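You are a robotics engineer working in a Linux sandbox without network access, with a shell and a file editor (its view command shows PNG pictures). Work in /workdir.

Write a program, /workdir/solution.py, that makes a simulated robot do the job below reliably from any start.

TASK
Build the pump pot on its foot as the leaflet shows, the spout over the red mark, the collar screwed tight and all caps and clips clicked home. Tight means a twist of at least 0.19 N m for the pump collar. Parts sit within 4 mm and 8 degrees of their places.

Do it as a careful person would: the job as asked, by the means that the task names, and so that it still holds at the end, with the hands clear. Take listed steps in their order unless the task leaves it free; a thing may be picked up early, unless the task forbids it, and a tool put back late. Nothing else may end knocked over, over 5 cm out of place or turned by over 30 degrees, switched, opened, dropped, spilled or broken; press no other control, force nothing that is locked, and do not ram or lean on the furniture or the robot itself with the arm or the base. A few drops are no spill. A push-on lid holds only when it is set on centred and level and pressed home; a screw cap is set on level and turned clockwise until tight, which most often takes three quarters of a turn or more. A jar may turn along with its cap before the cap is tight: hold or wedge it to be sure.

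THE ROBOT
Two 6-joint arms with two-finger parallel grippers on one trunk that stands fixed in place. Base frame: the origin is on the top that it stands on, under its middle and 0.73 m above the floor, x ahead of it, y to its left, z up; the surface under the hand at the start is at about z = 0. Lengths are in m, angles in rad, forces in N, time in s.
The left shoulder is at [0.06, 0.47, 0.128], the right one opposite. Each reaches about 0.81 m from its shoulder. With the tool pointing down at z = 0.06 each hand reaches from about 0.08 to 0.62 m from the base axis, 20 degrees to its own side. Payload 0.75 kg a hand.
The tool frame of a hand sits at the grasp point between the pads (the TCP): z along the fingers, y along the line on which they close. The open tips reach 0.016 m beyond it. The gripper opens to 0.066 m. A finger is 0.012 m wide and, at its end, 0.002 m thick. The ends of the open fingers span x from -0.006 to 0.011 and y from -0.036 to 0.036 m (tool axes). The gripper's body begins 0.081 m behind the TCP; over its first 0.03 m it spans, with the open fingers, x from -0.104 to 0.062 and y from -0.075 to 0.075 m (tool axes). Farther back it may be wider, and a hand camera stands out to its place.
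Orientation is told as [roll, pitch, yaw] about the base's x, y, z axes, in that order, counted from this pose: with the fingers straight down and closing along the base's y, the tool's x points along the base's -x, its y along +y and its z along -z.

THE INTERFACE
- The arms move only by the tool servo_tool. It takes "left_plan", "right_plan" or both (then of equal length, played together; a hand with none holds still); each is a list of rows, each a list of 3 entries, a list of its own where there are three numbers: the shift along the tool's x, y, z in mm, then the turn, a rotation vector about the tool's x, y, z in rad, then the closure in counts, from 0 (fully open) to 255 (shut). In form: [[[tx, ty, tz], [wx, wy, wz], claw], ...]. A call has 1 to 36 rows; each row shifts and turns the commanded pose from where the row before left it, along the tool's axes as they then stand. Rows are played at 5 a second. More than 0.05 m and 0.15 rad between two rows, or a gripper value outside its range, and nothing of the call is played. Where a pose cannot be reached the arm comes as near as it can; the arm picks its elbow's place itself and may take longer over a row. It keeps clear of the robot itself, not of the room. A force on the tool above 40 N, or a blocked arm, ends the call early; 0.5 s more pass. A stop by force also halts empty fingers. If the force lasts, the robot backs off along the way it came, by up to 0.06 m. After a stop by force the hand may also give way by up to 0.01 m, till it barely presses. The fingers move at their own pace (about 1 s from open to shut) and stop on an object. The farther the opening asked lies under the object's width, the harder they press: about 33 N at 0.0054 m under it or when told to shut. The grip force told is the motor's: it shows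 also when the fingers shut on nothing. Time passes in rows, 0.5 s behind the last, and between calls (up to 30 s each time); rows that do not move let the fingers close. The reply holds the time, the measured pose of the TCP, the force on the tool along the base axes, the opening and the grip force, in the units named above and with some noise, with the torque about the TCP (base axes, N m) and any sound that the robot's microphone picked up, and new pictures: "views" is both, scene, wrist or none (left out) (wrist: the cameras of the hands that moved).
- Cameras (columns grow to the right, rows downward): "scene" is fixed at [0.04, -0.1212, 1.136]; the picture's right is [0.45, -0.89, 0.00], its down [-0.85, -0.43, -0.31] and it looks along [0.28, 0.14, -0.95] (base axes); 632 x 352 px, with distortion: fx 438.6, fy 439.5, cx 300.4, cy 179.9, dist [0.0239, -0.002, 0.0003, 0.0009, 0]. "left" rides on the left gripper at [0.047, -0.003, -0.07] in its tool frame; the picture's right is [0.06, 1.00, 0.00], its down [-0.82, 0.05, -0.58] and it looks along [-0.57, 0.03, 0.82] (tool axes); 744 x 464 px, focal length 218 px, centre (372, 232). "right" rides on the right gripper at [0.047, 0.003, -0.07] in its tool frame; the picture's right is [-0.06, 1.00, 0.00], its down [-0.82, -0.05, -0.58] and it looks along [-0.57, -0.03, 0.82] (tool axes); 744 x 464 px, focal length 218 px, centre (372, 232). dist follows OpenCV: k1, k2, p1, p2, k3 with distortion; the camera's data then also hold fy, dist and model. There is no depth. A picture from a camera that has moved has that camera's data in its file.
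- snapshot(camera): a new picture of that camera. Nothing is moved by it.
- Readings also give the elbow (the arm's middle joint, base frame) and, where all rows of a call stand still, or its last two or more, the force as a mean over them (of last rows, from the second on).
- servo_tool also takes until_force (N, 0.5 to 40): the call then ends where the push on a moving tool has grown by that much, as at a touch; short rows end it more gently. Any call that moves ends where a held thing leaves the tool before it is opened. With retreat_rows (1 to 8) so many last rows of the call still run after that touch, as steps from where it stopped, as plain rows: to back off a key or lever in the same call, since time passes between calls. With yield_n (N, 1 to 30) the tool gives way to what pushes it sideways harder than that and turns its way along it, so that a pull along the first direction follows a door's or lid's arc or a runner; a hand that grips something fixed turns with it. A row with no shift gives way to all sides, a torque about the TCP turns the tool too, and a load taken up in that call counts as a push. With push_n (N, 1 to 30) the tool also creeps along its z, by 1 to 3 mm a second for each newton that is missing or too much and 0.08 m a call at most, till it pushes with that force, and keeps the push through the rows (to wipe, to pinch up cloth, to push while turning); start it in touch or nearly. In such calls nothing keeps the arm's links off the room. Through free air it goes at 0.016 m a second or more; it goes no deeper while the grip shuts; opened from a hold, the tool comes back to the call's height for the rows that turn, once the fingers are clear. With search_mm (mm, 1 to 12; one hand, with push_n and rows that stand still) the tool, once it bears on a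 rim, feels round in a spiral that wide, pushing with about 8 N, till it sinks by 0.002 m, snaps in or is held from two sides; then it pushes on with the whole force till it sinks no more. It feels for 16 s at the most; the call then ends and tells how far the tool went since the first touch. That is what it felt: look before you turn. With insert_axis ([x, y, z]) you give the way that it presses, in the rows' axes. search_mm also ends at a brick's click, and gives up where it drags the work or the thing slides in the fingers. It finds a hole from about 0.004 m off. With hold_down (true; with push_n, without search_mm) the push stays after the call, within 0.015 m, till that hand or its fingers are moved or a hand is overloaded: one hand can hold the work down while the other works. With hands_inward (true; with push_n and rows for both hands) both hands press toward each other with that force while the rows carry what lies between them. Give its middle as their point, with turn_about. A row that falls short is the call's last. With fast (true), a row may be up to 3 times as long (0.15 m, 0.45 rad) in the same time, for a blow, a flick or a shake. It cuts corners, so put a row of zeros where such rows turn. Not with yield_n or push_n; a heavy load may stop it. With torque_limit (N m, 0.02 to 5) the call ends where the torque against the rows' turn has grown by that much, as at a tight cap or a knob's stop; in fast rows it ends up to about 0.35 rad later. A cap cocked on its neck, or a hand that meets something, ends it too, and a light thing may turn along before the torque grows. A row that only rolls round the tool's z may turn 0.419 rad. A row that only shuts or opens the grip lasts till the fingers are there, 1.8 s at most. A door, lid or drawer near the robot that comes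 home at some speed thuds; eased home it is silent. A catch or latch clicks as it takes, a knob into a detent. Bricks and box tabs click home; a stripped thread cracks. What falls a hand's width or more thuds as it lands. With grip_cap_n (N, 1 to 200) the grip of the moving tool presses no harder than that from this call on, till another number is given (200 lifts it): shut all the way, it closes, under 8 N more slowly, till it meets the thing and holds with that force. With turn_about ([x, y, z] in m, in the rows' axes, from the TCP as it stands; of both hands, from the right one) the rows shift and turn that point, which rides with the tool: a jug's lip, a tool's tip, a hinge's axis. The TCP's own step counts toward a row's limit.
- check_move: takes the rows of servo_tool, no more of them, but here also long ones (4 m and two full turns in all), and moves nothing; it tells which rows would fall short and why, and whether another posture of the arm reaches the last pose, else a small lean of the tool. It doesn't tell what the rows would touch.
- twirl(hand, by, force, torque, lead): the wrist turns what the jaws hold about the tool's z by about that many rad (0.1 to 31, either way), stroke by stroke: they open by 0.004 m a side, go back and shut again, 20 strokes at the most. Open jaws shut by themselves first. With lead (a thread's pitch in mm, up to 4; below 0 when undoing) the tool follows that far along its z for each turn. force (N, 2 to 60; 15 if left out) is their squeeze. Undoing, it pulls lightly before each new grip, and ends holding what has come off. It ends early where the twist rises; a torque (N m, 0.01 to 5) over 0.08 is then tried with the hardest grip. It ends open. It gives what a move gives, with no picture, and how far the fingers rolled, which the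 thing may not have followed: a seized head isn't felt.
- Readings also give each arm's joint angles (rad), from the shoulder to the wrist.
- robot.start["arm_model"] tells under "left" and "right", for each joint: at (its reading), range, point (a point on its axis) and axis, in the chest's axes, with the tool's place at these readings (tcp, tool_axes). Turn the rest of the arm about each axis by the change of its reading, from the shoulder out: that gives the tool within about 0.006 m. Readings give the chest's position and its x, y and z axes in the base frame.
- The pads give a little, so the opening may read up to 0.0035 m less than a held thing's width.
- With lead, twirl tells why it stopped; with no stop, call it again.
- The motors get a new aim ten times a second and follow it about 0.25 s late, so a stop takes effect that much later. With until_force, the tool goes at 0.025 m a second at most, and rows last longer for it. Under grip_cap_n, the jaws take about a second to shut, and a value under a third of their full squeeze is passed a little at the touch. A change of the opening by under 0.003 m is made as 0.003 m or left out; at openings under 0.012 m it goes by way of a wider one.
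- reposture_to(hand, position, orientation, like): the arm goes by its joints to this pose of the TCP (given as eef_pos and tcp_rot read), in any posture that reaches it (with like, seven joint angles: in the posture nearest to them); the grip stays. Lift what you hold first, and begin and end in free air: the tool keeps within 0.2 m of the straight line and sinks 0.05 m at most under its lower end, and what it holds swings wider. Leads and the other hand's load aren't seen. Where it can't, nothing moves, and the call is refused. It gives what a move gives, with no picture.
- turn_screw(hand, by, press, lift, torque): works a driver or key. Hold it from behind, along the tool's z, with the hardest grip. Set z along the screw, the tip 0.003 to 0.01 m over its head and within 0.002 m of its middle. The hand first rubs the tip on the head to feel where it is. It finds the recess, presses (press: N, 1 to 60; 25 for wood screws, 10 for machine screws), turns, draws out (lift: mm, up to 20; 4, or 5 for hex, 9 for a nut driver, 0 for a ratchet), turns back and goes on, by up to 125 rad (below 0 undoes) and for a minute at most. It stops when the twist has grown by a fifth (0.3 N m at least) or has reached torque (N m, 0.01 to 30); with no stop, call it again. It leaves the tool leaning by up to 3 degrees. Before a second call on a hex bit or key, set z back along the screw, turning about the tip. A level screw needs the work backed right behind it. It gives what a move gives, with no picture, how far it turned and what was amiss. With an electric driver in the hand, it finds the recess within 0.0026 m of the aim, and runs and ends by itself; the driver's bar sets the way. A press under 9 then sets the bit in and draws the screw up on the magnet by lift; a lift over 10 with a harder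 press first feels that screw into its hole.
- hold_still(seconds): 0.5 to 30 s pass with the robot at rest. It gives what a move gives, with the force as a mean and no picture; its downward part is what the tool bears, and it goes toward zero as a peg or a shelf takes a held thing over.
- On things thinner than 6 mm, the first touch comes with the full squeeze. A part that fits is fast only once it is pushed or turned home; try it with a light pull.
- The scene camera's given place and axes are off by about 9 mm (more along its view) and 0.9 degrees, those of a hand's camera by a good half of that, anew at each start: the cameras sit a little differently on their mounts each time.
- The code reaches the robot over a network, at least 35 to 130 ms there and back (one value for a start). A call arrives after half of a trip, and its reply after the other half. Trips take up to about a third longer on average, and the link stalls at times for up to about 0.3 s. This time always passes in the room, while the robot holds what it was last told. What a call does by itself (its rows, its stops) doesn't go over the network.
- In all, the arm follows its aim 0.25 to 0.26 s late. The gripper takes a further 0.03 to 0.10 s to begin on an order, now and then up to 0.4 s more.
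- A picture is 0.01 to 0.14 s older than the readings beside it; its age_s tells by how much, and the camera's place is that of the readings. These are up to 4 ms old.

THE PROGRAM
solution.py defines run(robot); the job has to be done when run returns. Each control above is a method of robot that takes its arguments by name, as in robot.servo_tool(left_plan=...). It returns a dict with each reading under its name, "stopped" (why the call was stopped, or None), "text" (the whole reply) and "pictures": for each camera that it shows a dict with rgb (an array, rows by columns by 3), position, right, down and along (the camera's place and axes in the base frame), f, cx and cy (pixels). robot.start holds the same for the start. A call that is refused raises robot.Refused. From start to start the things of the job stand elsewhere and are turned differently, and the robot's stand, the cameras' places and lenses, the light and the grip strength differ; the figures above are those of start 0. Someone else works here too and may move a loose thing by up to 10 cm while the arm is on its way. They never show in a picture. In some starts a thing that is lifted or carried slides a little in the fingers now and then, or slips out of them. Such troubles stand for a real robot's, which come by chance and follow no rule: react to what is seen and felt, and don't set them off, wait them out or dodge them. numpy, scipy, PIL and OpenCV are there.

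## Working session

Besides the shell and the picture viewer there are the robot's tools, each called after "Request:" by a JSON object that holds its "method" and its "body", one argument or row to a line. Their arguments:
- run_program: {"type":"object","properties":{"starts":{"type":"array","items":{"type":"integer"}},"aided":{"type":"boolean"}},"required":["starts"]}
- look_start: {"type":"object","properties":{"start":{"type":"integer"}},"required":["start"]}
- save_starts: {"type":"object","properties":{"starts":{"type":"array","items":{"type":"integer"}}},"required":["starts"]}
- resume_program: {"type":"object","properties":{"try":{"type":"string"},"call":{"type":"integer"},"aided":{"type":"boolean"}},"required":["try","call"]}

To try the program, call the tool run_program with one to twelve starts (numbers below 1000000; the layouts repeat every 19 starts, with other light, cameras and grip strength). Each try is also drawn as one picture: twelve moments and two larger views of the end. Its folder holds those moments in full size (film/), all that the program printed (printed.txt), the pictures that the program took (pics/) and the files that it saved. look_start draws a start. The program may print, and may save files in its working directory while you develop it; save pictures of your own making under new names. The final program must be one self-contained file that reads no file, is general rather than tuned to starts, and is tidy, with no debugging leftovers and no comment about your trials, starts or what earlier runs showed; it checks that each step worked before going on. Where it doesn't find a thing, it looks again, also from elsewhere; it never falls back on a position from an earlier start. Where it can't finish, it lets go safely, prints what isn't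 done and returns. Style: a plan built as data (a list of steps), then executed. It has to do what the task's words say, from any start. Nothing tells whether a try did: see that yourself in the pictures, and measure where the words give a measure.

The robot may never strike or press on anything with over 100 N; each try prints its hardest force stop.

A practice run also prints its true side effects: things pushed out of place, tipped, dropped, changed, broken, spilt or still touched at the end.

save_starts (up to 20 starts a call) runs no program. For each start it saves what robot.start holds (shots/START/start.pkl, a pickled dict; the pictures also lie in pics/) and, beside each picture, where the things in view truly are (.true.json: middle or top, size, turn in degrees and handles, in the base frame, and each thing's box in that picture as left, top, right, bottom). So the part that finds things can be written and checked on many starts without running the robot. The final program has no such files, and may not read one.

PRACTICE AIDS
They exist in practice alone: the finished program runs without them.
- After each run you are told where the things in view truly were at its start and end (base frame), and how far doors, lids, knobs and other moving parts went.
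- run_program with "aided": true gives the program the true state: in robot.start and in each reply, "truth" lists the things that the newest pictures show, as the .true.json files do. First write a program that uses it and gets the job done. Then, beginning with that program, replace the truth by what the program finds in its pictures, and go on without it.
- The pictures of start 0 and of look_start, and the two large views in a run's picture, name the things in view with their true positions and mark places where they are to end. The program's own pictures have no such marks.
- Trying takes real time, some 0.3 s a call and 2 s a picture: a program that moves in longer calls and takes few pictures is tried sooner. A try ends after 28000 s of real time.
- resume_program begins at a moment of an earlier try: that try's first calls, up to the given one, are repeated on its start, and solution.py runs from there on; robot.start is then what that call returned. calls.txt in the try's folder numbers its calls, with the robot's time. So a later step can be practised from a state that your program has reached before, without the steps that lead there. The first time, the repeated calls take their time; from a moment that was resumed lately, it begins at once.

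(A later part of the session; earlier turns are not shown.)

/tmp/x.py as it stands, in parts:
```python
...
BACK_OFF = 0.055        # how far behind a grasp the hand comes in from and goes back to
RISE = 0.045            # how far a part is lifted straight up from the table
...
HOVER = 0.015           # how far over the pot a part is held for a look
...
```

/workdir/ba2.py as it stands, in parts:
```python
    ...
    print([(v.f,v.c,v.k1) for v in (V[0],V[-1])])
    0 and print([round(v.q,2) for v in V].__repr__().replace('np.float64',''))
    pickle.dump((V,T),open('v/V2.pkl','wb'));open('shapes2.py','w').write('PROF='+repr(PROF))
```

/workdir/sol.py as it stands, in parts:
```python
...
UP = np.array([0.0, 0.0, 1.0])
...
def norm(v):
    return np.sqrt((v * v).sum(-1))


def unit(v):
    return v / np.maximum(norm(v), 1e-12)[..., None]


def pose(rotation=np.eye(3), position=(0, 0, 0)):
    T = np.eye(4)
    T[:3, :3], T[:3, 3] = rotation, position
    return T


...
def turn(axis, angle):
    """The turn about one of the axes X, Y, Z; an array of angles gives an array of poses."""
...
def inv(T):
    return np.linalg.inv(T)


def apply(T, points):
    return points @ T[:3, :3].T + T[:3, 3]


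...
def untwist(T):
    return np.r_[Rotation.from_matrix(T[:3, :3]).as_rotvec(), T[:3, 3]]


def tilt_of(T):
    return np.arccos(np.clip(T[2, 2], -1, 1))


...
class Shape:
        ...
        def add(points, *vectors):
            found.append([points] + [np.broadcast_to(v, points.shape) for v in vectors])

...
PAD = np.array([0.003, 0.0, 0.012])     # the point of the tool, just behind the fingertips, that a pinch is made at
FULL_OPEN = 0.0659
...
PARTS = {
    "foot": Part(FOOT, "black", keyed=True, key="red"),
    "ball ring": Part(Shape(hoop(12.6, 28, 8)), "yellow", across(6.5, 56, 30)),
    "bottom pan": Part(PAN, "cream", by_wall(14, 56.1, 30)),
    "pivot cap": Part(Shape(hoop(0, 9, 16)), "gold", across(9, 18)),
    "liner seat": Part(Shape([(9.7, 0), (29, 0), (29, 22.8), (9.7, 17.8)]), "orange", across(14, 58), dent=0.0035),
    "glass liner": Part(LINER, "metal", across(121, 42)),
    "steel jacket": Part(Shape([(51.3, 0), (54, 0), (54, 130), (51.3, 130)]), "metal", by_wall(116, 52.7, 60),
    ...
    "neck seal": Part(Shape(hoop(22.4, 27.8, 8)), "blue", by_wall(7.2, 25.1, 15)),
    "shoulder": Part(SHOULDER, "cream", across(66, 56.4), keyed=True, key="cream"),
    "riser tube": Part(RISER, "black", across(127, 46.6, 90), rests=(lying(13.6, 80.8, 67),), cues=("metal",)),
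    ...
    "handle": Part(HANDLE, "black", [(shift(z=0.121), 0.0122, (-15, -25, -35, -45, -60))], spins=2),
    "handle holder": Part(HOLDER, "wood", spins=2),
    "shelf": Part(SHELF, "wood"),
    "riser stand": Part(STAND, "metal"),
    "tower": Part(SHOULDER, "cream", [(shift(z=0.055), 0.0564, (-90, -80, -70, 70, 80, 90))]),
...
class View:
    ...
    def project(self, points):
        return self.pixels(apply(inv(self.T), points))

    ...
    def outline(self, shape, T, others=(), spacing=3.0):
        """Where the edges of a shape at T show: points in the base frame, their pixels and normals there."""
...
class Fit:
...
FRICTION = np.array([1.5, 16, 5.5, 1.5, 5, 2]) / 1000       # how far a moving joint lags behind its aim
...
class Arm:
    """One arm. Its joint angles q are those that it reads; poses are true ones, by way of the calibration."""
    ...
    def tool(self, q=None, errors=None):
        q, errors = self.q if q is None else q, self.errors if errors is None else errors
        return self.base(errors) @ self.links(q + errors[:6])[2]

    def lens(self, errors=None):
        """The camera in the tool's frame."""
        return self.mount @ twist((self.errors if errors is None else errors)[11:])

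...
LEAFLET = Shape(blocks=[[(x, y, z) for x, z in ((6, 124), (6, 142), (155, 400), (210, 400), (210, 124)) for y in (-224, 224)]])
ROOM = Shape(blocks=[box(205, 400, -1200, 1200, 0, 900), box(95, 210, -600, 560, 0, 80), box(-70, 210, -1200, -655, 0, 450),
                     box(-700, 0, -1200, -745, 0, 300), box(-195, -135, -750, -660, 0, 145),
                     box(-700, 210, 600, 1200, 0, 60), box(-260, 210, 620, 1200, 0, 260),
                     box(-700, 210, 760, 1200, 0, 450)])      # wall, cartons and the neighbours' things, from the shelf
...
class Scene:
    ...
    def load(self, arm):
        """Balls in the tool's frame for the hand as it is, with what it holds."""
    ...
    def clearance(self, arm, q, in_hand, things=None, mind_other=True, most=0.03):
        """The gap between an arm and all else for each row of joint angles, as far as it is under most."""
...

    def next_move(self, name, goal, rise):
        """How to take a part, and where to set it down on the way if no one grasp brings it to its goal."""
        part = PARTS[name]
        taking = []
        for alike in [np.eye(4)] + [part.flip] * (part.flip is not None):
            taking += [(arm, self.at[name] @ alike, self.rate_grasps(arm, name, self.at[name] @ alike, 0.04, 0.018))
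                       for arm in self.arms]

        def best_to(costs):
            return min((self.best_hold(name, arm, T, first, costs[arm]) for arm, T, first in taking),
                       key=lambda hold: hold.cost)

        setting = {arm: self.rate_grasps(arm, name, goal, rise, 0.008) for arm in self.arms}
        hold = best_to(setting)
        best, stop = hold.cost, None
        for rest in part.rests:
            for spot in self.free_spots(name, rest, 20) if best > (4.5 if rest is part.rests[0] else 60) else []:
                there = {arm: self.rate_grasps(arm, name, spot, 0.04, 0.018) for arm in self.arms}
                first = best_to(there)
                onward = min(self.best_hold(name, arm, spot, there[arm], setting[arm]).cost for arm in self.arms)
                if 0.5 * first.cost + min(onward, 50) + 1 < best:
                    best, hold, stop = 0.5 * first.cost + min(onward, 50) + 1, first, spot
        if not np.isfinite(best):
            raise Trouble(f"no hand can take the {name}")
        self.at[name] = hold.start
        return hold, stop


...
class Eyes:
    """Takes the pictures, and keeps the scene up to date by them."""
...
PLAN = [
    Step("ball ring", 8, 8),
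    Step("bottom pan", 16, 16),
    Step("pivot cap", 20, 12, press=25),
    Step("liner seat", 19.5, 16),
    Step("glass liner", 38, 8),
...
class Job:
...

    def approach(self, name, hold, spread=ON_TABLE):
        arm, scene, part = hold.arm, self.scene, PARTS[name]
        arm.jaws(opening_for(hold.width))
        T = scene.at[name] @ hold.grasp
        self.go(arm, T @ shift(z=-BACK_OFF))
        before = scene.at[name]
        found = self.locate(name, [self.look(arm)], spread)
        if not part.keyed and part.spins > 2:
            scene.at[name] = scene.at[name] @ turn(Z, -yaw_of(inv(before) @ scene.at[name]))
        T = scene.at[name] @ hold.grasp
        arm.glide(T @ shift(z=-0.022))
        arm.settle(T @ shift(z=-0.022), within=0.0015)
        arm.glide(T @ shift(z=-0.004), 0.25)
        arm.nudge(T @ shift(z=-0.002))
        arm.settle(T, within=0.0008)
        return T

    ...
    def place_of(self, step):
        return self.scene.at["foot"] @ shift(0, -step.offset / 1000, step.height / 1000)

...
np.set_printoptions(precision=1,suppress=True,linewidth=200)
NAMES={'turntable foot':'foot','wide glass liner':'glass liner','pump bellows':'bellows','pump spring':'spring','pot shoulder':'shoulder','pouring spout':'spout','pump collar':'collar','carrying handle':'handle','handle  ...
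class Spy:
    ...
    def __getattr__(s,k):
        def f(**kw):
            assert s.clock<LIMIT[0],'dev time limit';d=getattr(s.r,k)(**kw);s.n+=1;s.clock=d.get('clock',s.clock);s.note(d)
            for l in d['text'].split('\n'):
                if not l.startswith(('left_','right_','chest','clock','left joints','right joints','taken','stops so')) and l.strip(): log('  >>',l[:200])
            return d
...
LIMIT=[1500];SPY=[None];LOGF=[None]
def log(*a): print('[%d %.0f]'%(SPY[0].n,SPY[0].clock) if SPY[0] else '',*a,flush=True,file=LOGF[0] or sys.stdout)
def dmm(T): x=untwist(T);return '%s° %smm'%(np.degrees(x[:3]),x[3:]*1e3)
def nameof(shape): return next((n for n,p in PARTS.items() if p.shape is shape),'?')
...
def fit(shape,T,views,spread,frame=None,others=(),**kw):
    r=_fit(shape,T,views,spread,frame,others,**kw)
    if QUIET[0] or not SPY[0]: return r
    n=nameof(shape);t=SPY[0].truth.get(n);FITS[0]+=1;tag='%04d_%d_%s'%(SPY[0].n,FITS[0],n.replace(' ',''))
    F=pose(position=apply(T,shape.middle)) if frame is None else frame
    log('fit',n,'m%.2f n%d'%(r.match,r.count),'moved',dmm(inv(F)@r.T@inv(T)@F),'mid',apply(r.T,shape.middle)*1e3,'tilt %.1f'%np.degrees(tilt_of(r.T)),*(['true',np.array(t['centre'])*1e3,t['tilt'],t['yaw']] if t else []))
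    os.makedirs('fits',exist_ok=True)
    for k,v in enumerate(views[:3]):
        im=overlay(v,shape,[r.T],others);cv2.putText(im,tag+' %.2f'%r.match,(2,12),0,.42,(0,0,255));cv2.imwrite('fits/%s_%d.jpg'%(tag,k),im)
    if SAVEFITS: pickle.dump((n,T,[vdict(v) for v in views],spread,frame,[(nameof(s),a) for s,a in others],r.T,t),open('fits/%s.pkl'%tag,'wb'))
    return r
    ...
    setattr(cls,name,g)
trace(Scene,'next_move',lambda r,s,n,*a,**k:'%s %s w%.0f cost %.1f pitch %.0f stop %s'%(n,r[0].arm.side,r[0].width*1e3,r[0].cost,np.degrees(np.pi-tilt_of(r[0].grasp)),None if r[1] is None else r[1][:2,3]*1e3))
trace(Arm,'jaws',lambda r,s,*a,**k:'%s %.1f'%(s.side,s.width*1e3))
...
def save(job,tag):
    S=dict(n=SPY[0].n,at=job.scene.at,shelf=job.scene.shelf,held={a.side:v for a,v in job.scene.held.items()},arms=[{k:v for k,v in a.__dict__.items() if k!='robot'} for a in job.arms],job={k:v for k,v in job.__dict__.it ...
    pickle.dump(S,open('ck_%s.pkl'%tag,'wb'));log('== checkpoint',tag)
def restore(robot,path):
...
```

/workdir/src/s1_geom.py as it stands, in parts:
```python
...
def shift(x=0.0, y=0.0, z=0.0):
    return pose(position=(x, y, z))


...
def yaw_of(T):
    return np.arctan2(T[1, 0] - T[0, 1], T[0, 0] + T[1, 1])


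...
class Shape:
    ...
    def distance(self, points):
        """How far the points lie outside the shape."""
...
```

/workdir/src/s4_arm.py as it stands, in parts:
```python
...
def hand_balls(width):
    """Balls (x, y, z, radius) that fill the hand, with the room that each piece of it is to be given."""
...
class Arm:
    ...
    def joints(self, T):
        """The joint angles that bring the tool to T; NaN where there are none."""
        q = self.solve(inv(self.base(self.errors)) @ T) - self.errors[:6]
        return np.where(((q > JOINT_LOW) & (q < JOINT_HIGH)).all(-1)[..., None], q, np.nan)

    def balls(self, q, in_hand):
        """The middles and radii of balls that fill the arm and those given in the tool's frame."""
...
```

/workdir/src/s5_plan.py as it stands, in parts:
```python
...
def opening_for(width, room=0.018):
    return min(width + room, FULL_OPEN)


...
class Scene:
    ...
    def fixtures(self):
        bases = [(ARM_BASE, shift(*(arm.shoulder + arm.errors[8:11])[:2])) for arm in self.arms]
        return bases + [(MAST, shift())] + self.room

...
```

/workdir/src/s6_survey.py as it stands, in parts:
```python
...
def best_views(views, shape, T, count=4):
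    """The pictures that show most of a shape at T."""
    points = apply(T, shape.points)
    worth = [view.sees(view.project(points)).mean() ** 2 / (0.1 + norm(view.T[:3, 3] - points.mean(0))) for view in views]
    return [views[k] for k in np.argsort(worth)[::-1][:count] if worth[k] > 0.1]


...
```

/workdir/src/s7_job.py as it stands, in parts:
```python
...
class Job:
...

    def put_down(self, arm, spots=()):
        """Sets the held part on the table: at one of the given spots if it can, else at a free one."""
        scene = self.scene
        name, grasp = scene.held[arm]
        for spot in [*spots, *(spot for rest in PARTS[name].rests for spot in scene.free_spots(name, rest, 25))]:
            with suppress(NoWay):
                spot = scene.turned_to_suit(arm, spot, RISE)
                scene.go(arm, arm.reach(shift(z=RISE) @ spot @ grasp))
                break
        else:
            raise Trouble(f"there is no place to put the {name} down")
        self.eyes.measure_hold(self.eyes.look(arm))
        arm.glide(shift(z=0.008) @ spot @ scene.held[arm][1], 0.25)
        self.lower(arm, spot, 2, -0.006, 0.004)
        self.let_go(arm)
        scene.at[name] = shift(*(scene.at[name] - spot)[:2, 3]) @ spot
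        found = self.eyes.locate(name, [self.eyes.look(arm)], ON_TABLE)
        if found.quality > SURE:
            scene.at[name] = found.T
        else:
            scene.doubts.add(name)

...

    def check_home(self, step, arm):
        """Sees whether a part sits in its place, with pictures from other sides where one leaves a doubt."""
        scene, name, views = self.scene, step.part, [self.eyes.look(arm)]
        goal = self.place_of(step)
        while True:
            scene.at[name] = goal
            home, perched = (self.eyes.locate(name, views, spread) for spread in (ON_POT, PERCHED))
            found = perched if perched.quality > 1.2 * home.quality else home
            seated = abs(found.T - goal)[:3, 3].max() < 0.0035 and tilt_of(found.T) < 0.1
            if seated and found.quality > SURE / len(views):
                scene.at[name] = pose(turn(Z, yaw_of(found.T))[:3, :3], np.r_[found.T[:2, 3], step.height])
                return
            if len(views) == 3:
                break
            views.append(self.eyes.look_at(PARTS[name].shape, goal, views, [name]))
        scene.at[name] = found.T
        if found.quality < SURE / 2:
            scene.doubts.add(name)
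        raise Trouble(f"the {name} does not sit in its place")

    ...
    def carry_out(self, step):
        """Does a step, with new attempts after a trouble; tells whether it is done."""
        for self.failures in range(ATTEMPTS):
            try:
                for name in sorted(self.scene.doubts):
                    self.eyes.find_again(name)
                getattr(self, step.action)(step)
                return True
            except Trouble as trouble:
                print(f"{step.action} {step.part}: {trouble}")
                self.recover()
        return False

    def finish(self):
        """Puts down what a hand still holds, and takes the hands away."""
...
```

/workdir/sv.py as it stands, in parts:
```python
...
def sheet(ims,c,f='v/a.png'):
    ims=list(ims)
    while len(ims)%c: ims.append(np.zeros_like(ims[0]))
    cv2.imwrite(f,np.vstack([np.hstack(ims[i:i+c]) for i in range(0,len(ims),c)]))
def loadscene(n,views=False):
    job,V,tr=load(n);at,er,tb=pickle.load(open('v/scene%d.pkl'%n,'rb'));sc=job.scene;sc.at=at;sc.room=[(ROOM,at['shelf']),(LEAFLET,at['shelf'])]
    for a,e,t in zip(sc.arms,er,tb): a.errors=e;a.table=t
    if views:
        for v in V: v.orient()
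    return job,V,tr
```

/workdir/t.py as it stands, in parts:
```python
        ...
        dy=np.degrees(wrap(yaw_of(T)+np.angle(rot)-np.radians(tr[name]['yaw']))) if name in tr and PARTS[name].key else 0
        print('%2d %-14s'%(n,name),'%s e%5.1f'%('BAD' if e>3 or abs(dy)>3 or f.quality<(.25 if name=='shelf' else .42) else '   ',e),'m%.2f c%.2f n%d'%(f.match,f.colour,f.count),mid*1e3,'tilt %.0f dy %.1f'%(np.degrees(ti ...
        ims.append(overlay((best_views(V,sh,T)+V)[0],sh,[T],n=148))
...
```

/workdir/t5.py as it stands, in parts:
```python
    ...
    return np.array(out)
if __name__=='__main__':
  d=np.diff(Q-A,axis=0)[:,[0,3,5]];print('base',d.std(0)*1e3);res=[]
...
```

```bash
cd /workdir && cat > src/dbg.py <<'EOF'


# ======== development harness
import pickle, os, time, sys, traceback
np.set_printoptions(precision=1,suppress=True,linewidth=200)
NAMES={'turntable foot':'foot','wide glass liner':'glass liner','pump bellows':'bellows','pump spring':'spring','pot shoulder':'shoulder','pouring spout':'spout','pump collar':'collar','carrying handle':'handle','handle rest':'handle holder','tube stand':'riser stand'}
class Spy:
    def __init__(s,r,n=0): LOGF[0]=open('log.txt','w');s.r=r;s.start=r.start;s.Refused=r.Refused;s.n=n;s.clock=r.start.get('clock',0);s.truth={};s.seen=set();s.note(r.start)
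    def note(s,d):
        if d.get('truth'): s.seen=set()
        for t in d.get('truth') or []: s.truth[NAMES.get(t['name'],t['name'])]=t;s.seen.add(NAMES.get(t['name'],t['name']))
    def __getattr__(s,k):
        def f(**kw):
            assert s.clock<LIMIT[0],'dev time limit';assert not os.path.exists('/workdir/STOP'),'dev stop';d=getattr(s.r,k)(**kw);s.n+=1;s.clock=d.get('clock',s.clock);s.note(d)
            for l in d['text'].split('\n'):
                if not l.startswith(('left_','right_','chest','clock','left joints','right joints','taken','stops so','every row')) and l.strip(): log('  >>',l[:200])
            return d
        return f
LIMIT=[2600];SPY=[None];LOGF=[None]
def log(*a): _print('[%d %.0f]'%(SPY[0].n,SPY[0].clock) if SPY[0] else '',*a,flush=True,file=LOGF[0] or sys.stdout)
_print=print
def print(*a,**k):
    _print(*a,**k)
    if SPY[0]: log('!!',*a)
def dmm(T): x=untwist(T);return '%s° %smm'%(np.degrees(x[:3]),x[3:]*1e3)
def nameof(shape): return next((n for n,p in PARTS.items() if p.shape is shape),'?')
def overlay(v,shape,Ts,others=(),n=300,half=None):
    P=apply(Ts[-1],shape.middle);a=P-v.T[:3,3];D=norm(a);a=a/D;r=unit(np.cross(v.T[:3,1],a));d=np.cross(a,r);half=half or min(shape.radius*1.25+.008,D*1.3)
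    uu,vv=np.meshgrid(*[np.linspace(-half,half,n)]*2);m=v.project(P+uu[...,None]*r+vv[...,None]*d).astype('f')
    im=np.ascontiguousarray((255*(cv2.remap(v.rgb,m[...,0],m[...,1],cv2.INTER_CUBIC)[...,::-1]/255.)**.65).astype('uint8'))
    for T,c in zip(Ts[::-1],((0,255,0),(255,0,255))):
        Xp=v.outline(shape,T,others,max(3,half/D*v.f/14))[0]-v.T[:3,3]
        for w in (np.c_[Xp@r,Xp@d]/(Xp@a)[:,None]*D/half+1)/2*(n-1): cv2.circle(im,tuple((np.clip(w,-99,999)*16).astype(int).tolist()),13,c,-1,cv2.LINE_AA,4)
    return im
def vsave(v):
    if not hasattr(v,'tag'):
        v.tag='%04d'%SPY[0].n+'_%d'%FITS[0];cv2.imwrite('fits/v%s.png'%v.tag,v.rgb)
    return dict(tag=v.tag,f=v.f,centre=v.centre,side=v.arm.side,q=v.q,width=v.width,balls=v.balls,errors=v.arm.errors,mount=v.arm.mount,table=v.arm.table)
_match=match;FITS=[0];QUIET=[0]
def match(shape,colour,T,views,spread,frame=None,others=()):
    r=_match(shape,colour,T,views,spread,frame,others)
    if QUIET[0] or not SPY[0]: return r
    n=nameof(shape);t=SPY[0].truth.get(n) if n in SPY[0].seen else None;FITS[0]+=1;tag='%04d_%03d_%s'%(SPY[0].n,FITS[0],n.replace(' ',''))
    F=pose(position=apply(T,shape.middle)) if frame is None else frame;who=[f.name for f in traceback.extract_stack() if f.name in('approach','take','sight','check_home','put_down','align')][-1:]
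    log('fit',*who,n,'hand' if frame is not None else '','m%.2f c%.2f n%d'%(r.match,r.colour,r.count),'moved',dmm(inv(F)@r.T@inv(T)@F),'mid',apply(r.T,shape.middle)*1e3,'tilt %.1f'%np.degrees(tilt_of(r.T)),*(['true',np.array(t['centre'])*1e3,t['tilt'],t['yaw']] if t else []))
    os.makedirs('fits',exist_ok=True)
    for k,v in enumerate(views[-1:]):
        im=overlay(v,shape,[r.T],others);cv2.putText(im,tag+' %.2f'%r.quality,(2,12),0,.42,(0,0,255));cv2.imwrite('fits/%s.jpg'%tag,im)
    pickle.dump((n,T,[vsave(v) for v in views],spread,frame,[(nameof(s),a) for s,a in others],r.T,t),open('fits/%s.pkl'%tag,'wb'))
    return r
def hush(cls,name):
    f=getattr(cls,name)
    def g(*a,**k):
        QUIET[0]+=1
        try: return f(*a,**k)
        finally: QUIET[0]-=1
    setattr(cls,name,g)
hush(Eyes,'survey');hush(Eyes,'find_again')
def trace(cls,name,show=lambda *a,**k:''):
    f=getattr(cls,name)
    def g(*a,**k):
        r=f(*a,**k)
        if SPY[0]: log(name,show(r,*a,**k))
        return r
    setattr(cls,name,g)
trace(Scene,'next_move',lambda r,s,n,*a,**k:'%s %s w%.0f cost %.1f pitch %.0f stop %s'%(n,r[0].arm.side,r[0].width*1e3,r[0].cost,np.degrees(np.pi-tilt_of(r[0].grasp)),None if r[1] is None else r[1][:2,3]*1e3))
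trace(Eyes,'find',lambda r,s,n,*a,**k:'%s m%.2f c%.2f %s tilt %.0f %s'%(n,r.match,r.colour,apply(r.T,PARTS[n].shape.middle)*1e3,np.degrees(tilt_of(r.T)),SPY[0].truth.get(n,{}).get('centre','')))
trace(Arm,'jaws',lambda r,s,*a,**k:'%s %.1f'%(s.side,s.width*1e3))
trace(Arm,'settle',lambda r,s,T,point=PAD,*a,**k:str((apply(s.tool(),point)-apply(T,point))*1e3)+' %.1f°'%np.degrees(norm(untwist(inv(T)@s.tool())[:3])))
_play=Arm.play;WATCH=[None]
def play(s,aims,**k):
    r=_play(s,aims,**k)
    if WATCH[0]: G,g=WATCH[0];log('   at',(s.tool()@inv(g)-G)[:3,3]*1e3,'%.1f°'%np.degrees(norm(untwist(inv(G@g)@s.tool())[:3])),'F',s.force,'w%.1f'%(s.width*1e3))
    return r
Arm.play=play
_lower=Job.lower
def lower(s,arm,goal,force,*a,**k):
    g=s.scene.held[arm][1];WATCH[0]=(goal,g)
    try: r=_lower(s,arm,goal,force,*a,**k)
    finally: WATCH[0]=None
    log('lower',force,(arm.tool()@inv(g)-goal)[:3,3]*1e3,'F',arm.force);return r
Job.lower=lower
def save(job,tag):
    sc=job.scene;S=dict(n=SPY[0].n,at=sc.at,pot=sc.pot,doubts=sc.doubts,held={a.side:v for a,v in sc.held.items()},arms=[{k:v for k,v in a.__dict__.items() if k!='robot'} for a in sc.arms])
    pickle.dump(S,open('ck_%s.pkl'%tag,'wb'));log('== checkpoint',tag,*(['TRUE',*[np.array(SPY[0].truth[n]['centre'])*1e3 for n in sc.pot[-1:] if n in SPY[0].truth]]))
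def restore(robot,path):
    S=pickle.load(open(path,'rb'));SPY[0]=Spy(robot,S['n']);job=Job.__new__(Job);arms=[]
    for d in S['arms']: a=Arm.__new__(Arm);a.__dict__.update(d);a.robot=SPY[0];arms.append(a)
    sc=job.scene=Scene(arms);job.eyes=Eyes(sc);job.failures=0;sc.at,sc.pot,sc.doubts=S['at'],S['pot'],S['doubts'];sc.room=[(ROOM,sc.at['shelf']),(LEAFLET,sc.at['shelf'])]
    sc.held={a:S['held'][a.side] for a in arms if a.side in S['held']};return job
def devrun(robot,ck=None,first=0,last=99):
    if ck: job=restore(robot,ck)
    else: SPY[0]=Spy(robot);job=Job(SPY[0])
    try:
        for k,step in list(enumerate(PLAN))[first:last+1]:
            log('=====',k,step.action,step.part)
            if not job.carry_out(step): print('GAVE UP',k,step.action,step.part);break
            save(job,k)
        else: print('BUILT')
        job.finish()
    except Exception: log(traceback.format_exc());raise
EOF
cat > kin.py <<'EOF'
from sv import *
import sol,types
ST=dict(t=0,gap=9,turned=0)
def play(s,aims,**k):
    sc=JOB[0].scene;qs=np.array([a-s.sag-s.way*FRICTION if a is not s.aim else s.q for a in aims])
    ST['t']+=.65+.2*len(aims)
    if len(aims)>8 and ST.get('go'): ST['gap']=min(ST['gap'],sc.clearance(s,qs,sc.load(s)).min())
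    if not ST.get('hold'): s.q=qs[-1]
    s.aim=aims[-1];s.width=max(FULL_OPEN*(1-s.claw/255),ST.get('w',{}).get(s,0));return {}
Arm.play=play;Arm.give=lambda *a:0*a[0].q
_jaws=Arm.jaws
def jaws(s,w):
    if ST.get('screw') and w==0: ST['turned']+=1;s.torque=np.array([0,0,0.]);w=.058
    ST['w']={};_jaws(s,w if w>0 else .012);ST['t']+=1
Arm.jaws=jaws
_nudge=Arm.nudge
def nudge(s,T,*a):
    _nudge(s,T,*a)
    if ST.get('screw'): s.torque=-s.tool()[:3,2]*(ST['turned']>10)*.7
Arm.nudge=nudge
_go=Scene.go
def go(s,arm,q):
    ST['go']=1
    try: _go(s,arm,q)
    finally: ST['go']=0
Scene.go=go
Eyes.look=lambda s,arm:types.SimpleNamespace(arm=arm,T=arm.tool()@arm.lens())
def locate(s,name,views,spread):
    T=s.scene.at[name]
    if ST.get('align') and name=='shoulder': ST['align']=0;T=T@turn(Z,.1)
    return Fit(T,1,500,1)
Eyes.locate=locate;Eyes.measure_hold=lambda s,v:1.
def lower(s,arm,goal,force,until,entry):
    arm.nudge(goal@s.scene.held[arm][1]);arm.clicked=True;ST['t']+=8;return 0
Job.lower=lower
_take=Job.take
def take(s,name,hold):
    _take(s,name,hold);hold.arm.width=hold.width;ST['w']={hold.arm:hold.width};ST['mv'].append('%s%s %.1f p%.0f'%('' if name==ST['name'] else name+' ',hold.arm.side[0],hold.cost,np.degrees(np.pi-tilt_of(hold.grasp))))
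Job.take=take
sol.log=lambda *a:None
JOB=[0]
for n in map(int,sys.argv[1:]):
    job,V,tr=loadscene(n);JOB[0]=job;ST.update(t=0,turned=0);del V
    for k,step in list(enumerate(PLAN))[1:]:
        ST.update(gap=9,mv=[],name=step.part,screw=step.action=='screw',align=step.action=='align');t0=time.time()
        ok=job.carry_out(step)
        print(n,k,'%-12s'%step.part,'OK ' if ok else 'FAIL','f%d'%job.failures,ST['mv'],'gap %.0f'%(ST['gap']*1e3),'t%.0f'%ST['t'],'cpu %.1f'%(time.time()-t0),flush=True)
        if not ok:
            job.scene.held={};job.scene.at[step.part]=job.place_of(step);job.scene.pot.append(step.part)
            for a in job.scene.arms: a.q=a.home.copy()
EOF
cat src/s[0-9]*.py src/dbg.py > sol.py; export OMP_NUM_THREADS=1; (timeout 500 python kin.py 0 > o1.txt 2>&1 &); timeout 500 python kin.py 1 > o2.txt 2>&1; sleep 3; cat o1.txt o2.txt
```

```text
0 1 ball ring    OK  f0 ['l 1.4 p0'] gap 8 t39 cpu 0.3
0 2 bottom pan   OK  f0 ['l 1.2 p0'] gap 16 t75 cpu 0.5
0 3 pivot cap    OK  f0 ['l 1.2 p0'] gap 15 t109 cpu 0.4
0 4 liner seat   OK  f0 ['l 1.4 p0'] gap 15 t141 cpu 0.4
0 5 glass liner  OK  f0 ['l 1.3 p15'] gap 19 t177 cpu 0.4
0 6 steel jacket OK  f0 ['l 3.5 p30'] gap 19 t224 cpu 0.4
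0 7 trim band    OK  f0 ['l 1.2 p0'] gap 16 t265 cpu 0.3
0 8 neck seal    OK  f0 ['l 2.0 p15'] gap 15 t301 cpu 0.3
0 9 shoulder     OK  f0 ['r 1.9 p30'] gap 10 t345 cpu 0.4
0 10 riser tube   OK  f0 ['r 3.1 p45'] gap 5 t390 cpu 0.3
0 11 spout        OK  f0 ['l 3.1 p38', 'l 1.4 p0'] gap 2 t477 cpu 1.6
0 12 bellows      OK  f0 ['r 2.1 p30'] gap 16 t522 cpu 0.5
0 13 spring       OK  f0 ['r 1.7 p30'] gap 22 t566 cpu 0.3
0 14 push plate   OK  f0 ['l 1.6 p30'] gap 15 t609 cpu 0.4
0 15 collar       OK  f0 ['r 2.2 p30'] gap 22 t659 cpu 0.3
0 16 collar       OK  f0 [] gap 12 t855 cpu 1.0
0 17 press cap    OK  f0 ['r 2.2 p30'] gap 15 t902 cpu 0.3
0 18 handle       OK  f0 ['l 1.6 p25'] gap 12 t946 cpu 0.1
0 19 handle       OK  f0 [] gap 23 t1016 cpu 3.0
1 1 ball ring    OK  f0 ['l 1.4 p0'] gap 8 t35 cpu 0.3
1 2 bottom pan   OK  f0 ['l 1.2 p0'] gap 16 t71 cpu 0.4
1 3 pivot cap    OK  f0 ['l 1.3 p0'] gap 15 t111 cpu 0.4
1 4 liner seat   OK  f0 ['l 1.4 p0'] gap 15 t145 cpu 0.4
1 5 glass liner  OK  f0 ['l 1.2 p15'] gap 20 t181 cpu 0.3
1 6 steel jacket OK  f0 ['l 2.6 p15'] gap 26 t231 cpu 0.7
1 7 trim band    OK  f0 ['l 1.2 p0'] gap 16 t273 cpu 0.2
1 8 neck seal    OK  f0 ['l 2.0 p15'] gap 15 t308 cpu 0.3
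1 9 shoulder     OK  f0 ['r 2.4 p45'] gap 8 t354 cpu 0.4
1 10 riser tube   OK  f0 ['r 3.4 p60'] gap 17 t404 cpu 0.4
1 11 spout        OK  f0 ['r 3.3 p38', 'l 1.3 p0'] gap 2 t487 cpu 1.8
1 12 bellows      OK  f0 ['r 2.7 p30'] gap 16 t533 cpu 0.5
1 13 spring       OK  f0 ['r 2.2 p30'] gap 22 t575 cpu 0.4
1 14 push plate   OK  f0 ['r 2.2 p45'] gap 15 t618 cpu 0.3
1 15 collar       OK  f0 ['l 2.0 p30'] gap 9 t664 cpu 0.4
1 16 collar       OK  f0 [] gap 12 t860 cpu 0.8
1 17 press cap    OK  f0 ['r 2.9 p45'] gap 15 t906 cpu 0.2
1 18 handle       OK  f0 ['l 1.6 p25'] gap 9 t948 cpu 0.2
1 19 handle       OK  f0 [] gap 24 t1021 cpu 2.8
```

```bash
cd /workdir && export OMP_NUM_THREADS=1; (timeout 500 python kin.py 2 4 6 8 10 12 14 16 18 > o1.txt 2>&1 &); timeout 500 python kin.py 3 5 7 9 11 13 15 17 > o2.txt 2>&1; sleep 25; cat o1.txt o2.txt | grep -v "OK  f0 \[\('[lr] [0-3]\.. p[0-9]*'\)\?\]" | cut -c1-150
```

```text
2 8 neck seal    OK  f0 ['r 1.7 p15', 'l 1.7 p0'] gap 13 t361 cpu 1.7
2 11 spout        OK  f0 ['r 3.0 p38', 'r 1.6 p15'] gap 2 t540 cpu 1.9
fit spring: no hand can take the spring
fit spring: no hand can take the spring
fit spring: no hand can take the spring
fit spring: no hand can take the spring
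fit spring: no hand can take the spring
2 13 spring       FAIL f4 [] gap 9000 t586 cpu 12.3
fit handle: the left arm has no free way
fit handle: the left arm has no free way
fit handle: the left arm has no free way
fit handle: the left arm has no free way
fit handle: the left arm has no free way
2 18 handle       FAIL f4 ['l 1.5 p25'] gap 30 t932 cpu 18.9
fit riser tube: no hand can take the riser tube
fit riser tube: no hand can take the riser tube
fit riser tube: no hand can take the riser tube
fit riser tube: no hand can take the riser tube
fit riser tube: no hand can take the riser tube
4 10 riser tube   FAIL f4 [] gap 9000 t354 cpu 8.3
fit spout: no hand can bring the spout to its place
4 11 spout        OK  f1 ['l 1.5 p90', 'l 1.4 p90', 'l 1.4 p90', 'l 1.4 p90', 'l 1.4 p90', 'l 3.3 p38', 'l 1.3 p0'] gap 2 t608 cpu 15.9
fit handle: the left arm cannot reach that far
fit handle: the left arm cannot reach that far
fit handle: the left arm cannot reach that far
fit handle: the left arm cannot reach that far
fit handle: the left arm cannot reach that far
4 18 handle       FAIL f4 ['l 2.3 p35'] gap 30 t1044 cpu 0.1
6 11 spout        OK  f0 ['r 3.0 p38', 'l 1.4 p0'] gap 2 t479 cpu 2.0
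fit handle: no hand can take the handle
fit handle: no hand can take the handle
fit handle: no hand can take the handle
fit handle: no hand can take the handle
fit handle: no hand can take the handle
6 18 handle       FAIL f4 [] gap 9000 t885 cpu 2.3
8 6 steel jacket OK  f0 ['l 4.2 p30'] gap 8 t232 cpu 0.3
fit riser tube: no hand can take the riser tube
fit riser tube: no hand can take the riser tube
fit riser tube: no hand can take the riser tube
fit riser tube: no hand can take the riser tube
fit riser tube: no hand can take the riser tube
8 10 riser tube   FAIL f4 [] gap 9000 t360 cpu 4.6
8 11 spout        OK  f0 ['r 1.4 p90', 'r 1.4 p90', 'l 5.6 p38', 'r 1.3 p15'] gap 2 t525 cpu 5.2
fit handle: no hand can take the handle
fit handle: no hand can take the handle
fit handle: no hand can take the handle
fit handle: no hand can take the handle
fit handle: no hand can take the handle
8 18 handle       FAIL f4 [] gap 9000 t939 cpu 2.2
10 1 ball ring    OK  f0 ['riser tube r 1.8 p30', 'r 1.6 p0'] gap 8 t70 cpu 1.8
10 10 riser tube   OK  f0 ['r 4.4 p90', 'r 2.4 p45'] gap 10 t478 cpu 2.2
10 11 spout        OK  f0 ['l 2.9 p38', 'l 1.6 p15'] gap 2 t567 cpu 1.6
fit handle: no hand can take the handle
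fit handle: no hand can take the handle
fit handle: no hand can take the handle
fit handle: no hand can take the handle
fit handle: no hand can take the handle
10 18 handle       FAIL f4 [] gap 9000 t986 cpu 2.2
12 11 spout        OK  f0 ['l 1.3 p90', 'l 1.4 p90', 'r 3.5 p52', 'l 1.3 p0'] gap 2 t565 cpu 7.8
fit handle: no hand can take the handle
fit handle: no hand can take the handle
fit handle: no hand can take the handle
fit handle: no hand can take the handle
fit handle: no hand can take the handle
12 18 handle       FAIL f4 [] gap 9000 t994 cpu 2.2
fit steel jacket: no hand can take the steel jacket
fit steel jacket: no hand can take the steel jacket
fit steel jacket: no hand can take the steel jacket
fit steel jacket: no hand can take the steel jacket
fit steel jacket: no hand can take the steel jacket
14 6 steel jacket FAIL f4 [] gap 9000 t170 cpu 23.7
fit riser tube: no hand can take the riser tube
fit riser tube: no hand can take the riser tube
fit riser tube: no hand can take the riser tube
fit riser tube: no hand can take the riser tube
fit riser tube: no hand can take the riser tube
14 10 riser tube   FAIL f4 ['spout r 2.3 p90'] gap 16 t337 cpu 10.0
14 11 spout        OK  f0 ['r 2.8 p38', 'l 1.5 p0'] gap 2 t425 cpu 1.9
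16 6 steel jacket OK  f0 ['l 4.2 p15'] gap 11 t232 cpu 0.6
16 11 spout        OK  f0 ['r 1.4 p90', 'r 1.4 p90', 'r 1.4 p90', 'r 4.4 p52', 'l 2.6 p0'] gap 2 t600 cpu 10.2
3 10 riser tube   OK  f0 ['r 4.2 p90', 'l 2.5 p45'] gap 14 t437 cpu 1.8
3 11 spout        OK  f0 ['r 4.3 p52', 'l 1.5 p15'] gap 2 t521 cpu 1.4
fit spout: no hand can take the spout
fit spout: no hand can take the spout
fit spout: no hand can take the spout
fit spout: no hand can take the spout
fit spout: no hand can take the spout
5 11 spout        FAIL f4 [] gap 9000 t414 cpu 12.3
fit neck seal: the right arm has no free way
7 8 neck seal    OK  f1 ['r 1.4 p0', 'l 1.7 p0'] gap 8 t360 cpu 7.8
7 11 spout        OK  f0 ['l 3.1 p38', 'l 1.2 p15'] gap 2 t529 cpu 1.9
7 12 bellows      OK  f0 ['l 4.1 p45'] gap 16 t572 cpu 0.3
7 13 spring       OK  f0 ['r 0.8 p15', 'l 1.1 p15'] gap 22 t656 cpu 4.4
7 15 collar       OK  f0 ['r 1.2 p0', 'l 1.3 p0'] gap 20 t776 cpu 3.5
7 17 press cap    OK  f0 ['r 1.7 p15', 'l 1.4 p0'] gap 15 t1061 cpu 4.1
9 10 riser tube   OK  f0 ['l 4.9 p90', 'l 2.4 p30'] gap 6 t435 cpu 2.3
9 11 spout        OK  f0 ['r 3.1 p38', 'l 1.3 p0'] gap 2 t531 cpu 1.7
9 15 collar       OK  f0 ['r 1.2 p0', 'l 1.5 p15'] gap 22 t746 cpu 3.1
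11 6 steel jacket OK  f0 ['l 4.2 p45', 'r 1.9 p30'] gap 4 t275 cpu 4.9
fit spout: no hand can bring the spout to its place
11 11 spout        OK  f1 ['r 1.5 p90', 'r 1.4 p90', 'r 1.4 p90', 'r 1.4 p90', 'r 1.4 p90', 'r 1.4 p90', 'r 1.4 p90', 'r 2.8 p38', 'r 1.3 p15'] gap 2 
fit steel jacket: no hand can take the steel jacket
fit steel jacket: no hand can take the steel jacket
fit steel jacket: no hand can take the steel jacket
fit steel jacket: no hand can take the steel jacket
fit steel jacket: no hand can take the steel jacket
13 6 steel jacket FAIL f4 [] gap 9000 t181 cpu 23.0
fit spout: there is no place to put the spout down
13 11 spout        OK  f1 ['r 2.3 p90', 'l 1.4 p90', 'l 3.4 p52', 'r 1.6 p30'] gap 2 t523 cpu 10.4
15 10 riser tube   OK  f0 ['l 4.1 p90', 'l 2.5 p45'] gap 22 t453 cpu 1.8
fit spout: the right arm has no free way
15 11 spout        OK  f1 ['r 3.1 p90', 'l 1.5 p90', 'l 3.1 p38', 'r 1.6 p15'] gap 2 t633 cpu 12.6
17 6 steel jacket OK  f0 ['l 4.1 p30'] gap 29 t241 cpu 0.7
17 11 spout        OK  f0 ['l 2.4 p90', 'l 2.9 p38', 'r 1.7 p15'] gap 2 t557 cpu 4.5
```

```bash
cd /workdir && cat > why.py <<'EOF'
from sv import *
def advance(job,name):
    sc=job.scene
    for st in PLAN[1:]:
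        if st.part==name: return st
        if st.action=='fit': sc.at[st.part]=job.place_of(st);sc.pot.append(st.part)
def why(sc,name,T,rise,room):
    part=PARTS[name]
    for arm in sc.arms:
        G=(T@part.grasps).reshape(-1,4,4);W=np.repeat(part.widths,part.spins);P=np.repeat(part.pitches,part.spins)
        st=np.array([G,G@shift(z=-BACK_OFF),shift(z=rise)@G]);q=arm.joints(st);ok=~np.isnan(q).any(-1);res=[]
        for k in np.nonzero(ok.all(0))[0]:
            m,r=arm.balls(q[:,k],hand_balls(opening_for(W[k],room)));d={'table':(m[:,4:,2]-r[4:]).min()}
            for n,(sh,A) in list(zip(['baseL','baseR','mast','room','leaf'],sc.fixtures()))+[(n,(PARTS[n].shape,T if n==name else A)) for n,A in sc.at.items()]:
                if norm(apply(A,sh.middle)-T[:3,3])<sh.radius+.4: d[n]=(sh.distance(apply(inv(A),m[:,4:].reshape(-1,3))).reshape(3,-1)-r[4:]).min()
            b=min(d,key=d.get);res.append((round(d[b]*1e3,1),b,int(np.degrees(P[k]))))
        print('   ',arm.side,'ik',ok.sum(1),ok.all(0).sum(),sorted(res)[::-1][:5])
if __name__=='__main__':
  ims=[]
  for a in sys.argv[1:]:
    n,name=a.split(':');job,V,tr=loadscene(int(n),True);sc=job.scene;T=sc.at[name];sh=PARTS[name].shape
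    ims.append(overlay(best_views(V,sh,T)[0],sh,[T],n=380,half=.2))
    st=advance(job,name);print(n,name,apply(T,sh.middle)*1e3,'z',T[:3,2].round(2).tolist(),'yaw',np.degrees(yaw_of(T)).round(),'shelf',sc.at['shelf'][:2,3]*1e3,'foot',sc.at['foot'][:2,3]*1e3,np.degrees(yaw_of(sc.at['foot'])).round())
    why(sc,name,T,RISE,.018)
    if PARTS[name].flip is not None: why(sc,name,T@PARTS[name].flip,RISE,.018)
    print('  goal');why(sc,name,shift(z=st.let_go)@job.place_of(st),max(st.lift,st.entry)-st.let_go+HOVER,.008)
  sheet(ims,4)
EOF
python why.py 2:spring 4:"riser tube" 8:"riser tube" 14:"riser tube" 13:"steel jacket" 14:"steel jacket" 5:spout 6:handle 8:handle 10:handle 12:handle 2:handle 2>&1 | sed 's/np.float64//g'
```

```text
2 spring [ 475.1 -145.8   13.4] z [-0.0, -0.0, 1.0] yaw -0.0 shelf [481.    9.1] foot [256.   95.1] -14.0
    left ik [2 8 2] 2 [((-27.5), 'shoulder', -45), ((-33.9), 'shoulder', 45)]
    right ik [124 110 122] 110 [((-6.7), 'shelf', -45), ((-6.8), 'shelf', -45), ((-8.0), 'riser stand', 45), ((-8.7), 'riser stand', 45), ((-9.6), 'riser stand', -45)]
    left ik [0 0 0] 0 []
    right ik [0 0 0] 0 []
  goal
    left ik [129 105 113] 104 [((4.1), 'spring', 14), ((4.1), 'spring', 14), ((4.1), 'spring', 14), ((4.1), 'spring', 14), ((4.1), 'spring', 14)]
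    right ik [25 25 21] 21 [((3.6), 'shoulder', -29), ((3.6), 'shoulder', -29), ((3.6), 'shoulder', -29), ((3.6), 'shoulder', -29), ((2.6), 'shoulder', 29)]
4 riser tube [ 517.5 -197.8   14.9] z [0.97, 0.19, 0.14] yaw 11.0 shelf [526.1  59.4] foot [305.5  56.6] -171.0
    left ik [0 0 0] 0 []
    right ik [12 12 14] 12 [((-10.5), 'room', -90), ((-11.2), 'room', 90), ((-17.0), 'room', -90), ((-25.4), 'room', 90), ((-27.9), 'room', -90)]
  goal
    left ik [189 141 108] 105 [((2.8), 'shoulder', 29), ((2.8), 'shoulder', 29), ((2.8), 'shoulder', 29), ((2.8), 'shoulder', 29), ((2.8), 'shoulder', 29)]
    right ik [91 87 57] 55 [((2.1), 'shoulder', -45), ((2.1), 'shoulder', -45), ((2.1), 'shoulder', -45), ((2.1), 'shoulder', -45), ((2.0), 'shoulder', 45)]
8 riser tube [ 481.  -213.    13.9] z [0.96, 0.24, 0.15] yaw 14.0 shelf [535.1 -36.9] foot [356.5 -20.6] -1.0
    left ik [0 0 0] 0 []
    right ik [30 23 29] 23 [((-24.0), 'leaf', 90), ((-25.4), 'leaf', -90), ((-30.3), 'leaf', 90), ((-33.5), 'table', 90), ((-33.9), 'leaf', -90)]
  goal
    left ik [94 90 60] 57 [((2.1), 'shoulder', -45), ((2.1), 'shoulder', -45), ((2.1), 'shoulder', -45), ((2.1), 'shoulder', -45), ((2.1), 'shoulder', -45)]
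    right ik [129 107  71] 69 [((2.1), 'shoulder', -45), ((2.1), 'shoulder', -45), ((2.1), 'shoulder', -45), ((2.1), 'shoulder', -45), ((2.1), 'shoulder', -45)]
14 riser tube [489.1 -60.   14. ] z [0.91, 0.4, 0.14] yaw 24.0 shelf [526.   56.9] foot [329.6  66.6] -84.0
    left ik [17 22 19] 15 [((-31.3), 'shelf', 75), ((-36.2), 'handle', 90), ((-36.5), 'handle', 90), ((-37.1), 'handle', -90), ((-37.2), 'shelf', -75)]
    right ik [0 1 0] 0 []
  goal
    left ik [179 136 101] 95 [((2.8), 'shoulder', 29), ((2.8), 'shoulder', 29), ((2.8), 'shoulder', 29), ((2.8), 'shoulder', 29), ((2.8), 'shoulder', 29)]
    right ik [81 77 48] 46 [((2.1), 'shoulder', -45), ((2.1), 'shoulder', -45), ((2.0), 'shoulder', 45), ((2.0), 'shoulder', 45), ((1.7), 'shoulder', -59)]
13 steel jacket [538.4 420.8  53.6] z [-0.28, 0.96, -0.0] yaw 106.0 shelf [524.2 -36.3] foot [251.3 -60.5] -68.0
    left ik [292 263 310] 260 [((-8.1), 'steel jacket', 59), ((-8.1), 'steel jacket', 59), ((-8.1), 'steel jacket', 59), ((-10.5), 'room', 59), ((-14.2), 'room', 59)]
    right ik [0 0 0] 0 []
    left ik [80 67 82] 67 [((-2.4), 'steel jacket', 45), ((-5.5), 'leaf', 45), ((-6.2), 'shelf', 45), ((-6.2), 'shelf', 45), ((-7.7), 'steel jacket', -59)]
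    right ik [0 0 0] 0 []
  goal
    left ik [192 168  86] 80 [((2.2), 'steel jacket', -29), ((2.2), 'steel jacket', -29), ((2.2), 'steel jacket', -29), ((2.2), 'steel jacket', -29), ((2.2), 'steel jacket', -29)]
    right ik [330 290 197] 193 [((3.4), 'glass liner', 0), ((3.4), 'glass liner', 0), ((3.4), 'glass liner', 0), ((3.4), 'glass liner', 0), ((3.4), 'glass liner', 0)]
14 steel jacket [507.  465.2  53.8] z [0.17, -0.98, -0.0] yaw -80.0 shelf [526.   56.9] foot [329.6  66.6] -84.0
    left ik [138 113 146] 108 [((-2.4), 'steel jacket', 45), ((-2.4), 'steel jacket', 45), ((-3.0), 'table', 29), ((-3.5), 'shelf', 29), ((-3.7), 'steel jacket', 45)]
    right ik [0 0 0] 0 []
    left ik [279 226 273] 222 [((-8.1), 'steel jacket', 59), ((-8.1), 'steel jacket', 59), ((-8.1), 'steel jacket', 59), ((-8.1), 'steel jacket', 59), ((-8.1), 'steel jacket', 59)]
    right ik [0 0 0] 0 []
  goal
    left ik [309 260 170] 166 [((3.4), 'glass liner', 0), ((3.4), 'glass liner', 0), ((3.4), 'glass liner', 0), ((3.4), 'glass liner', 0), ((3.4), 'glass liner', 0)]
    right ik [146 119  57] 52 [((1.3), 'steel jacket', 29), ((1.3), 'steel jacket', 29), ((1.3), 'steel jacket', 29), ((-2.0), 'steel jacket', -45), ((-2.0), 'steel jacket', -45)]
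5 spout [ 553.4 -209.4    5.7] z [0.28, 0.96, 0.01] yaw -106.0 shelf [524.5  58.3] foot [315.2  24.9] -92.0
    left ik [0 0 0] 0 []
    right ik [8 8 8] 8 [((-6.5), 'shelf', 45), ((-12.8), 'shelf', -45), ((-17.9), 'leaf', 29), ((-20.7), 'leaf', -29), ((-33.5), 'leaf', 0)]
  goal
    left ik [46 38 42] 38 [((4.1), 'spout', 45), ((4.1), 'spout', 29), ((4.1), 'spout', 14), ((4.1), 'spout', 0), ((4.1), 'spout', 0)]
    right ik [40 35 36] 35 [((4.1), 'spout', 45), ((4.1), 'spout', 29), ((4.1), 'spout', 14), ((4.1), 'spout', -14), ((4.1), 'spout', -29)]
6 handle [500.4  51.8  71.2] z [0.01, -0.0, 1.0] yaw 78.0 shelf [526.9  55.6] foot [323.3  56.3] -91.0
    left ik [4 3 3] 3 [((-26.8), 'leaf', -35), ((-35.9), 'leaf', -45), ((-50.5), 'leaf', -59)]
    right ik [2 3 2] 2 [((-6.3), 'leaf', -45), ((-15.8), 'leaf', -59)]
  goal
    left ik [5 5 5] 5 [((4.1), 'handle', -14), ((4.1), 'handle', -25), ((4.1), 'handle', -35), ((4.1), 'handle', -45), ((4.1), 'handle', -59)]
    right ik [3 3 2] 2 [((4.1), 'handle', -45), ((4.1), 'handle', -59)]
8 handle [506.1   9.4  71.6] z [0.0, 0.0, 1.0] yaw -100.0 shelf [535.1 -36.9] foot [356.5 -20.6] -1.0
    left ik [2 2 2] 2 [((-31.9), 'leaf', -45), ((-46.3), 'leaf', -59)]
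    right ik [3 3 3] 3 [((-0.4), 'leaf', -35), ((-5.3), 'leaf', -45), ((-15.1), 'leaf', -59)]
  goal
    left ik [2 1 1] 1 [((4.1), 'handle', -59)]
    right ik [3 2 2] 2 [((4.1), 'handle', -45), ((4.1), 'handle', -59)]
10 handle [491.4  66.9  71.9] z [0.0, -0.0, 1.0] yaw 86.0 shelf [527.9   4.8] foot [322.    3.3] -89.0
    left ik [5 4 4] 4 [((-1.7), 'leaf', -25), ((-8.1), 'leaf', -35), ((-15.6), 'leaf', -45), ((-28.5), 'leaf', -59)]
    right ik [2 2 1] 1 [((-18.6), 'leaf', -59)]
  goal
    left ik [4 4 4] 4 [((4.1), 'handle', -25), ((4.1), 'handle', -35), ((4.1), 'handle', -45), ((4.1), 'handle', -59)]
    right ik [4 4 4] 4 [((4.1), 'handle', -25), ((4.1), 'handle', -35), ((4.1), 'handle', -45), ((4.1), 'handle', -59)]
12 handle [501.7 133.7  71.4] z [0.0, 0.0, 1.0] yaw 89.0 shelf [523.9  59.9] foot [331.2  72.8] -174.0
    left ik [5 5 5] 5 [((-9.0), 'leaf', -14), ((-13.7), 'leaf', -25), ((-19.8), 'leaf', -35), ((-27.1), 'leaf', -45), ((-39.8), 'leaf', -59)]
    right ik [0 1 0] 0 []
  goal
    left ik [5 4 5] 4 [((4.1), 'handle', -25), ((4.1), 'handle', -35), ((4.1), 'handle', -45), ((4.1), 'handle', -59)]
    right ik [1 1 0] 0 []
2 handle [402.2  57.5  71.9] z [0.01, -0.0, 1.0] yaw 97.0 shelf [481.    9.1] foot [256.   95.1] -14.0
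    left ik [5 5 5] 5 [((9.1), 'handle', -14), ((9.1), 'handle', -25), ((9.1), 'handle', -35), ((9.1), 'handle', -45), ((9.1), 'handle', -59)]
    right ik [4 3 3] 3 [((9.1), 'handle', -35), ((9.1), 'handle', -45), ((0.7), 'leaf', -59)]
  goal
    left ik [5 5 5] 5 [((4.1), 'handle', -14), ((4.1), 'handle', -25), ((4.1), 'handle', -35), ((4.1), 'handle', -45), ((4.1), 'handle', -59)]
    right ik [0 0 0] 0 []
```

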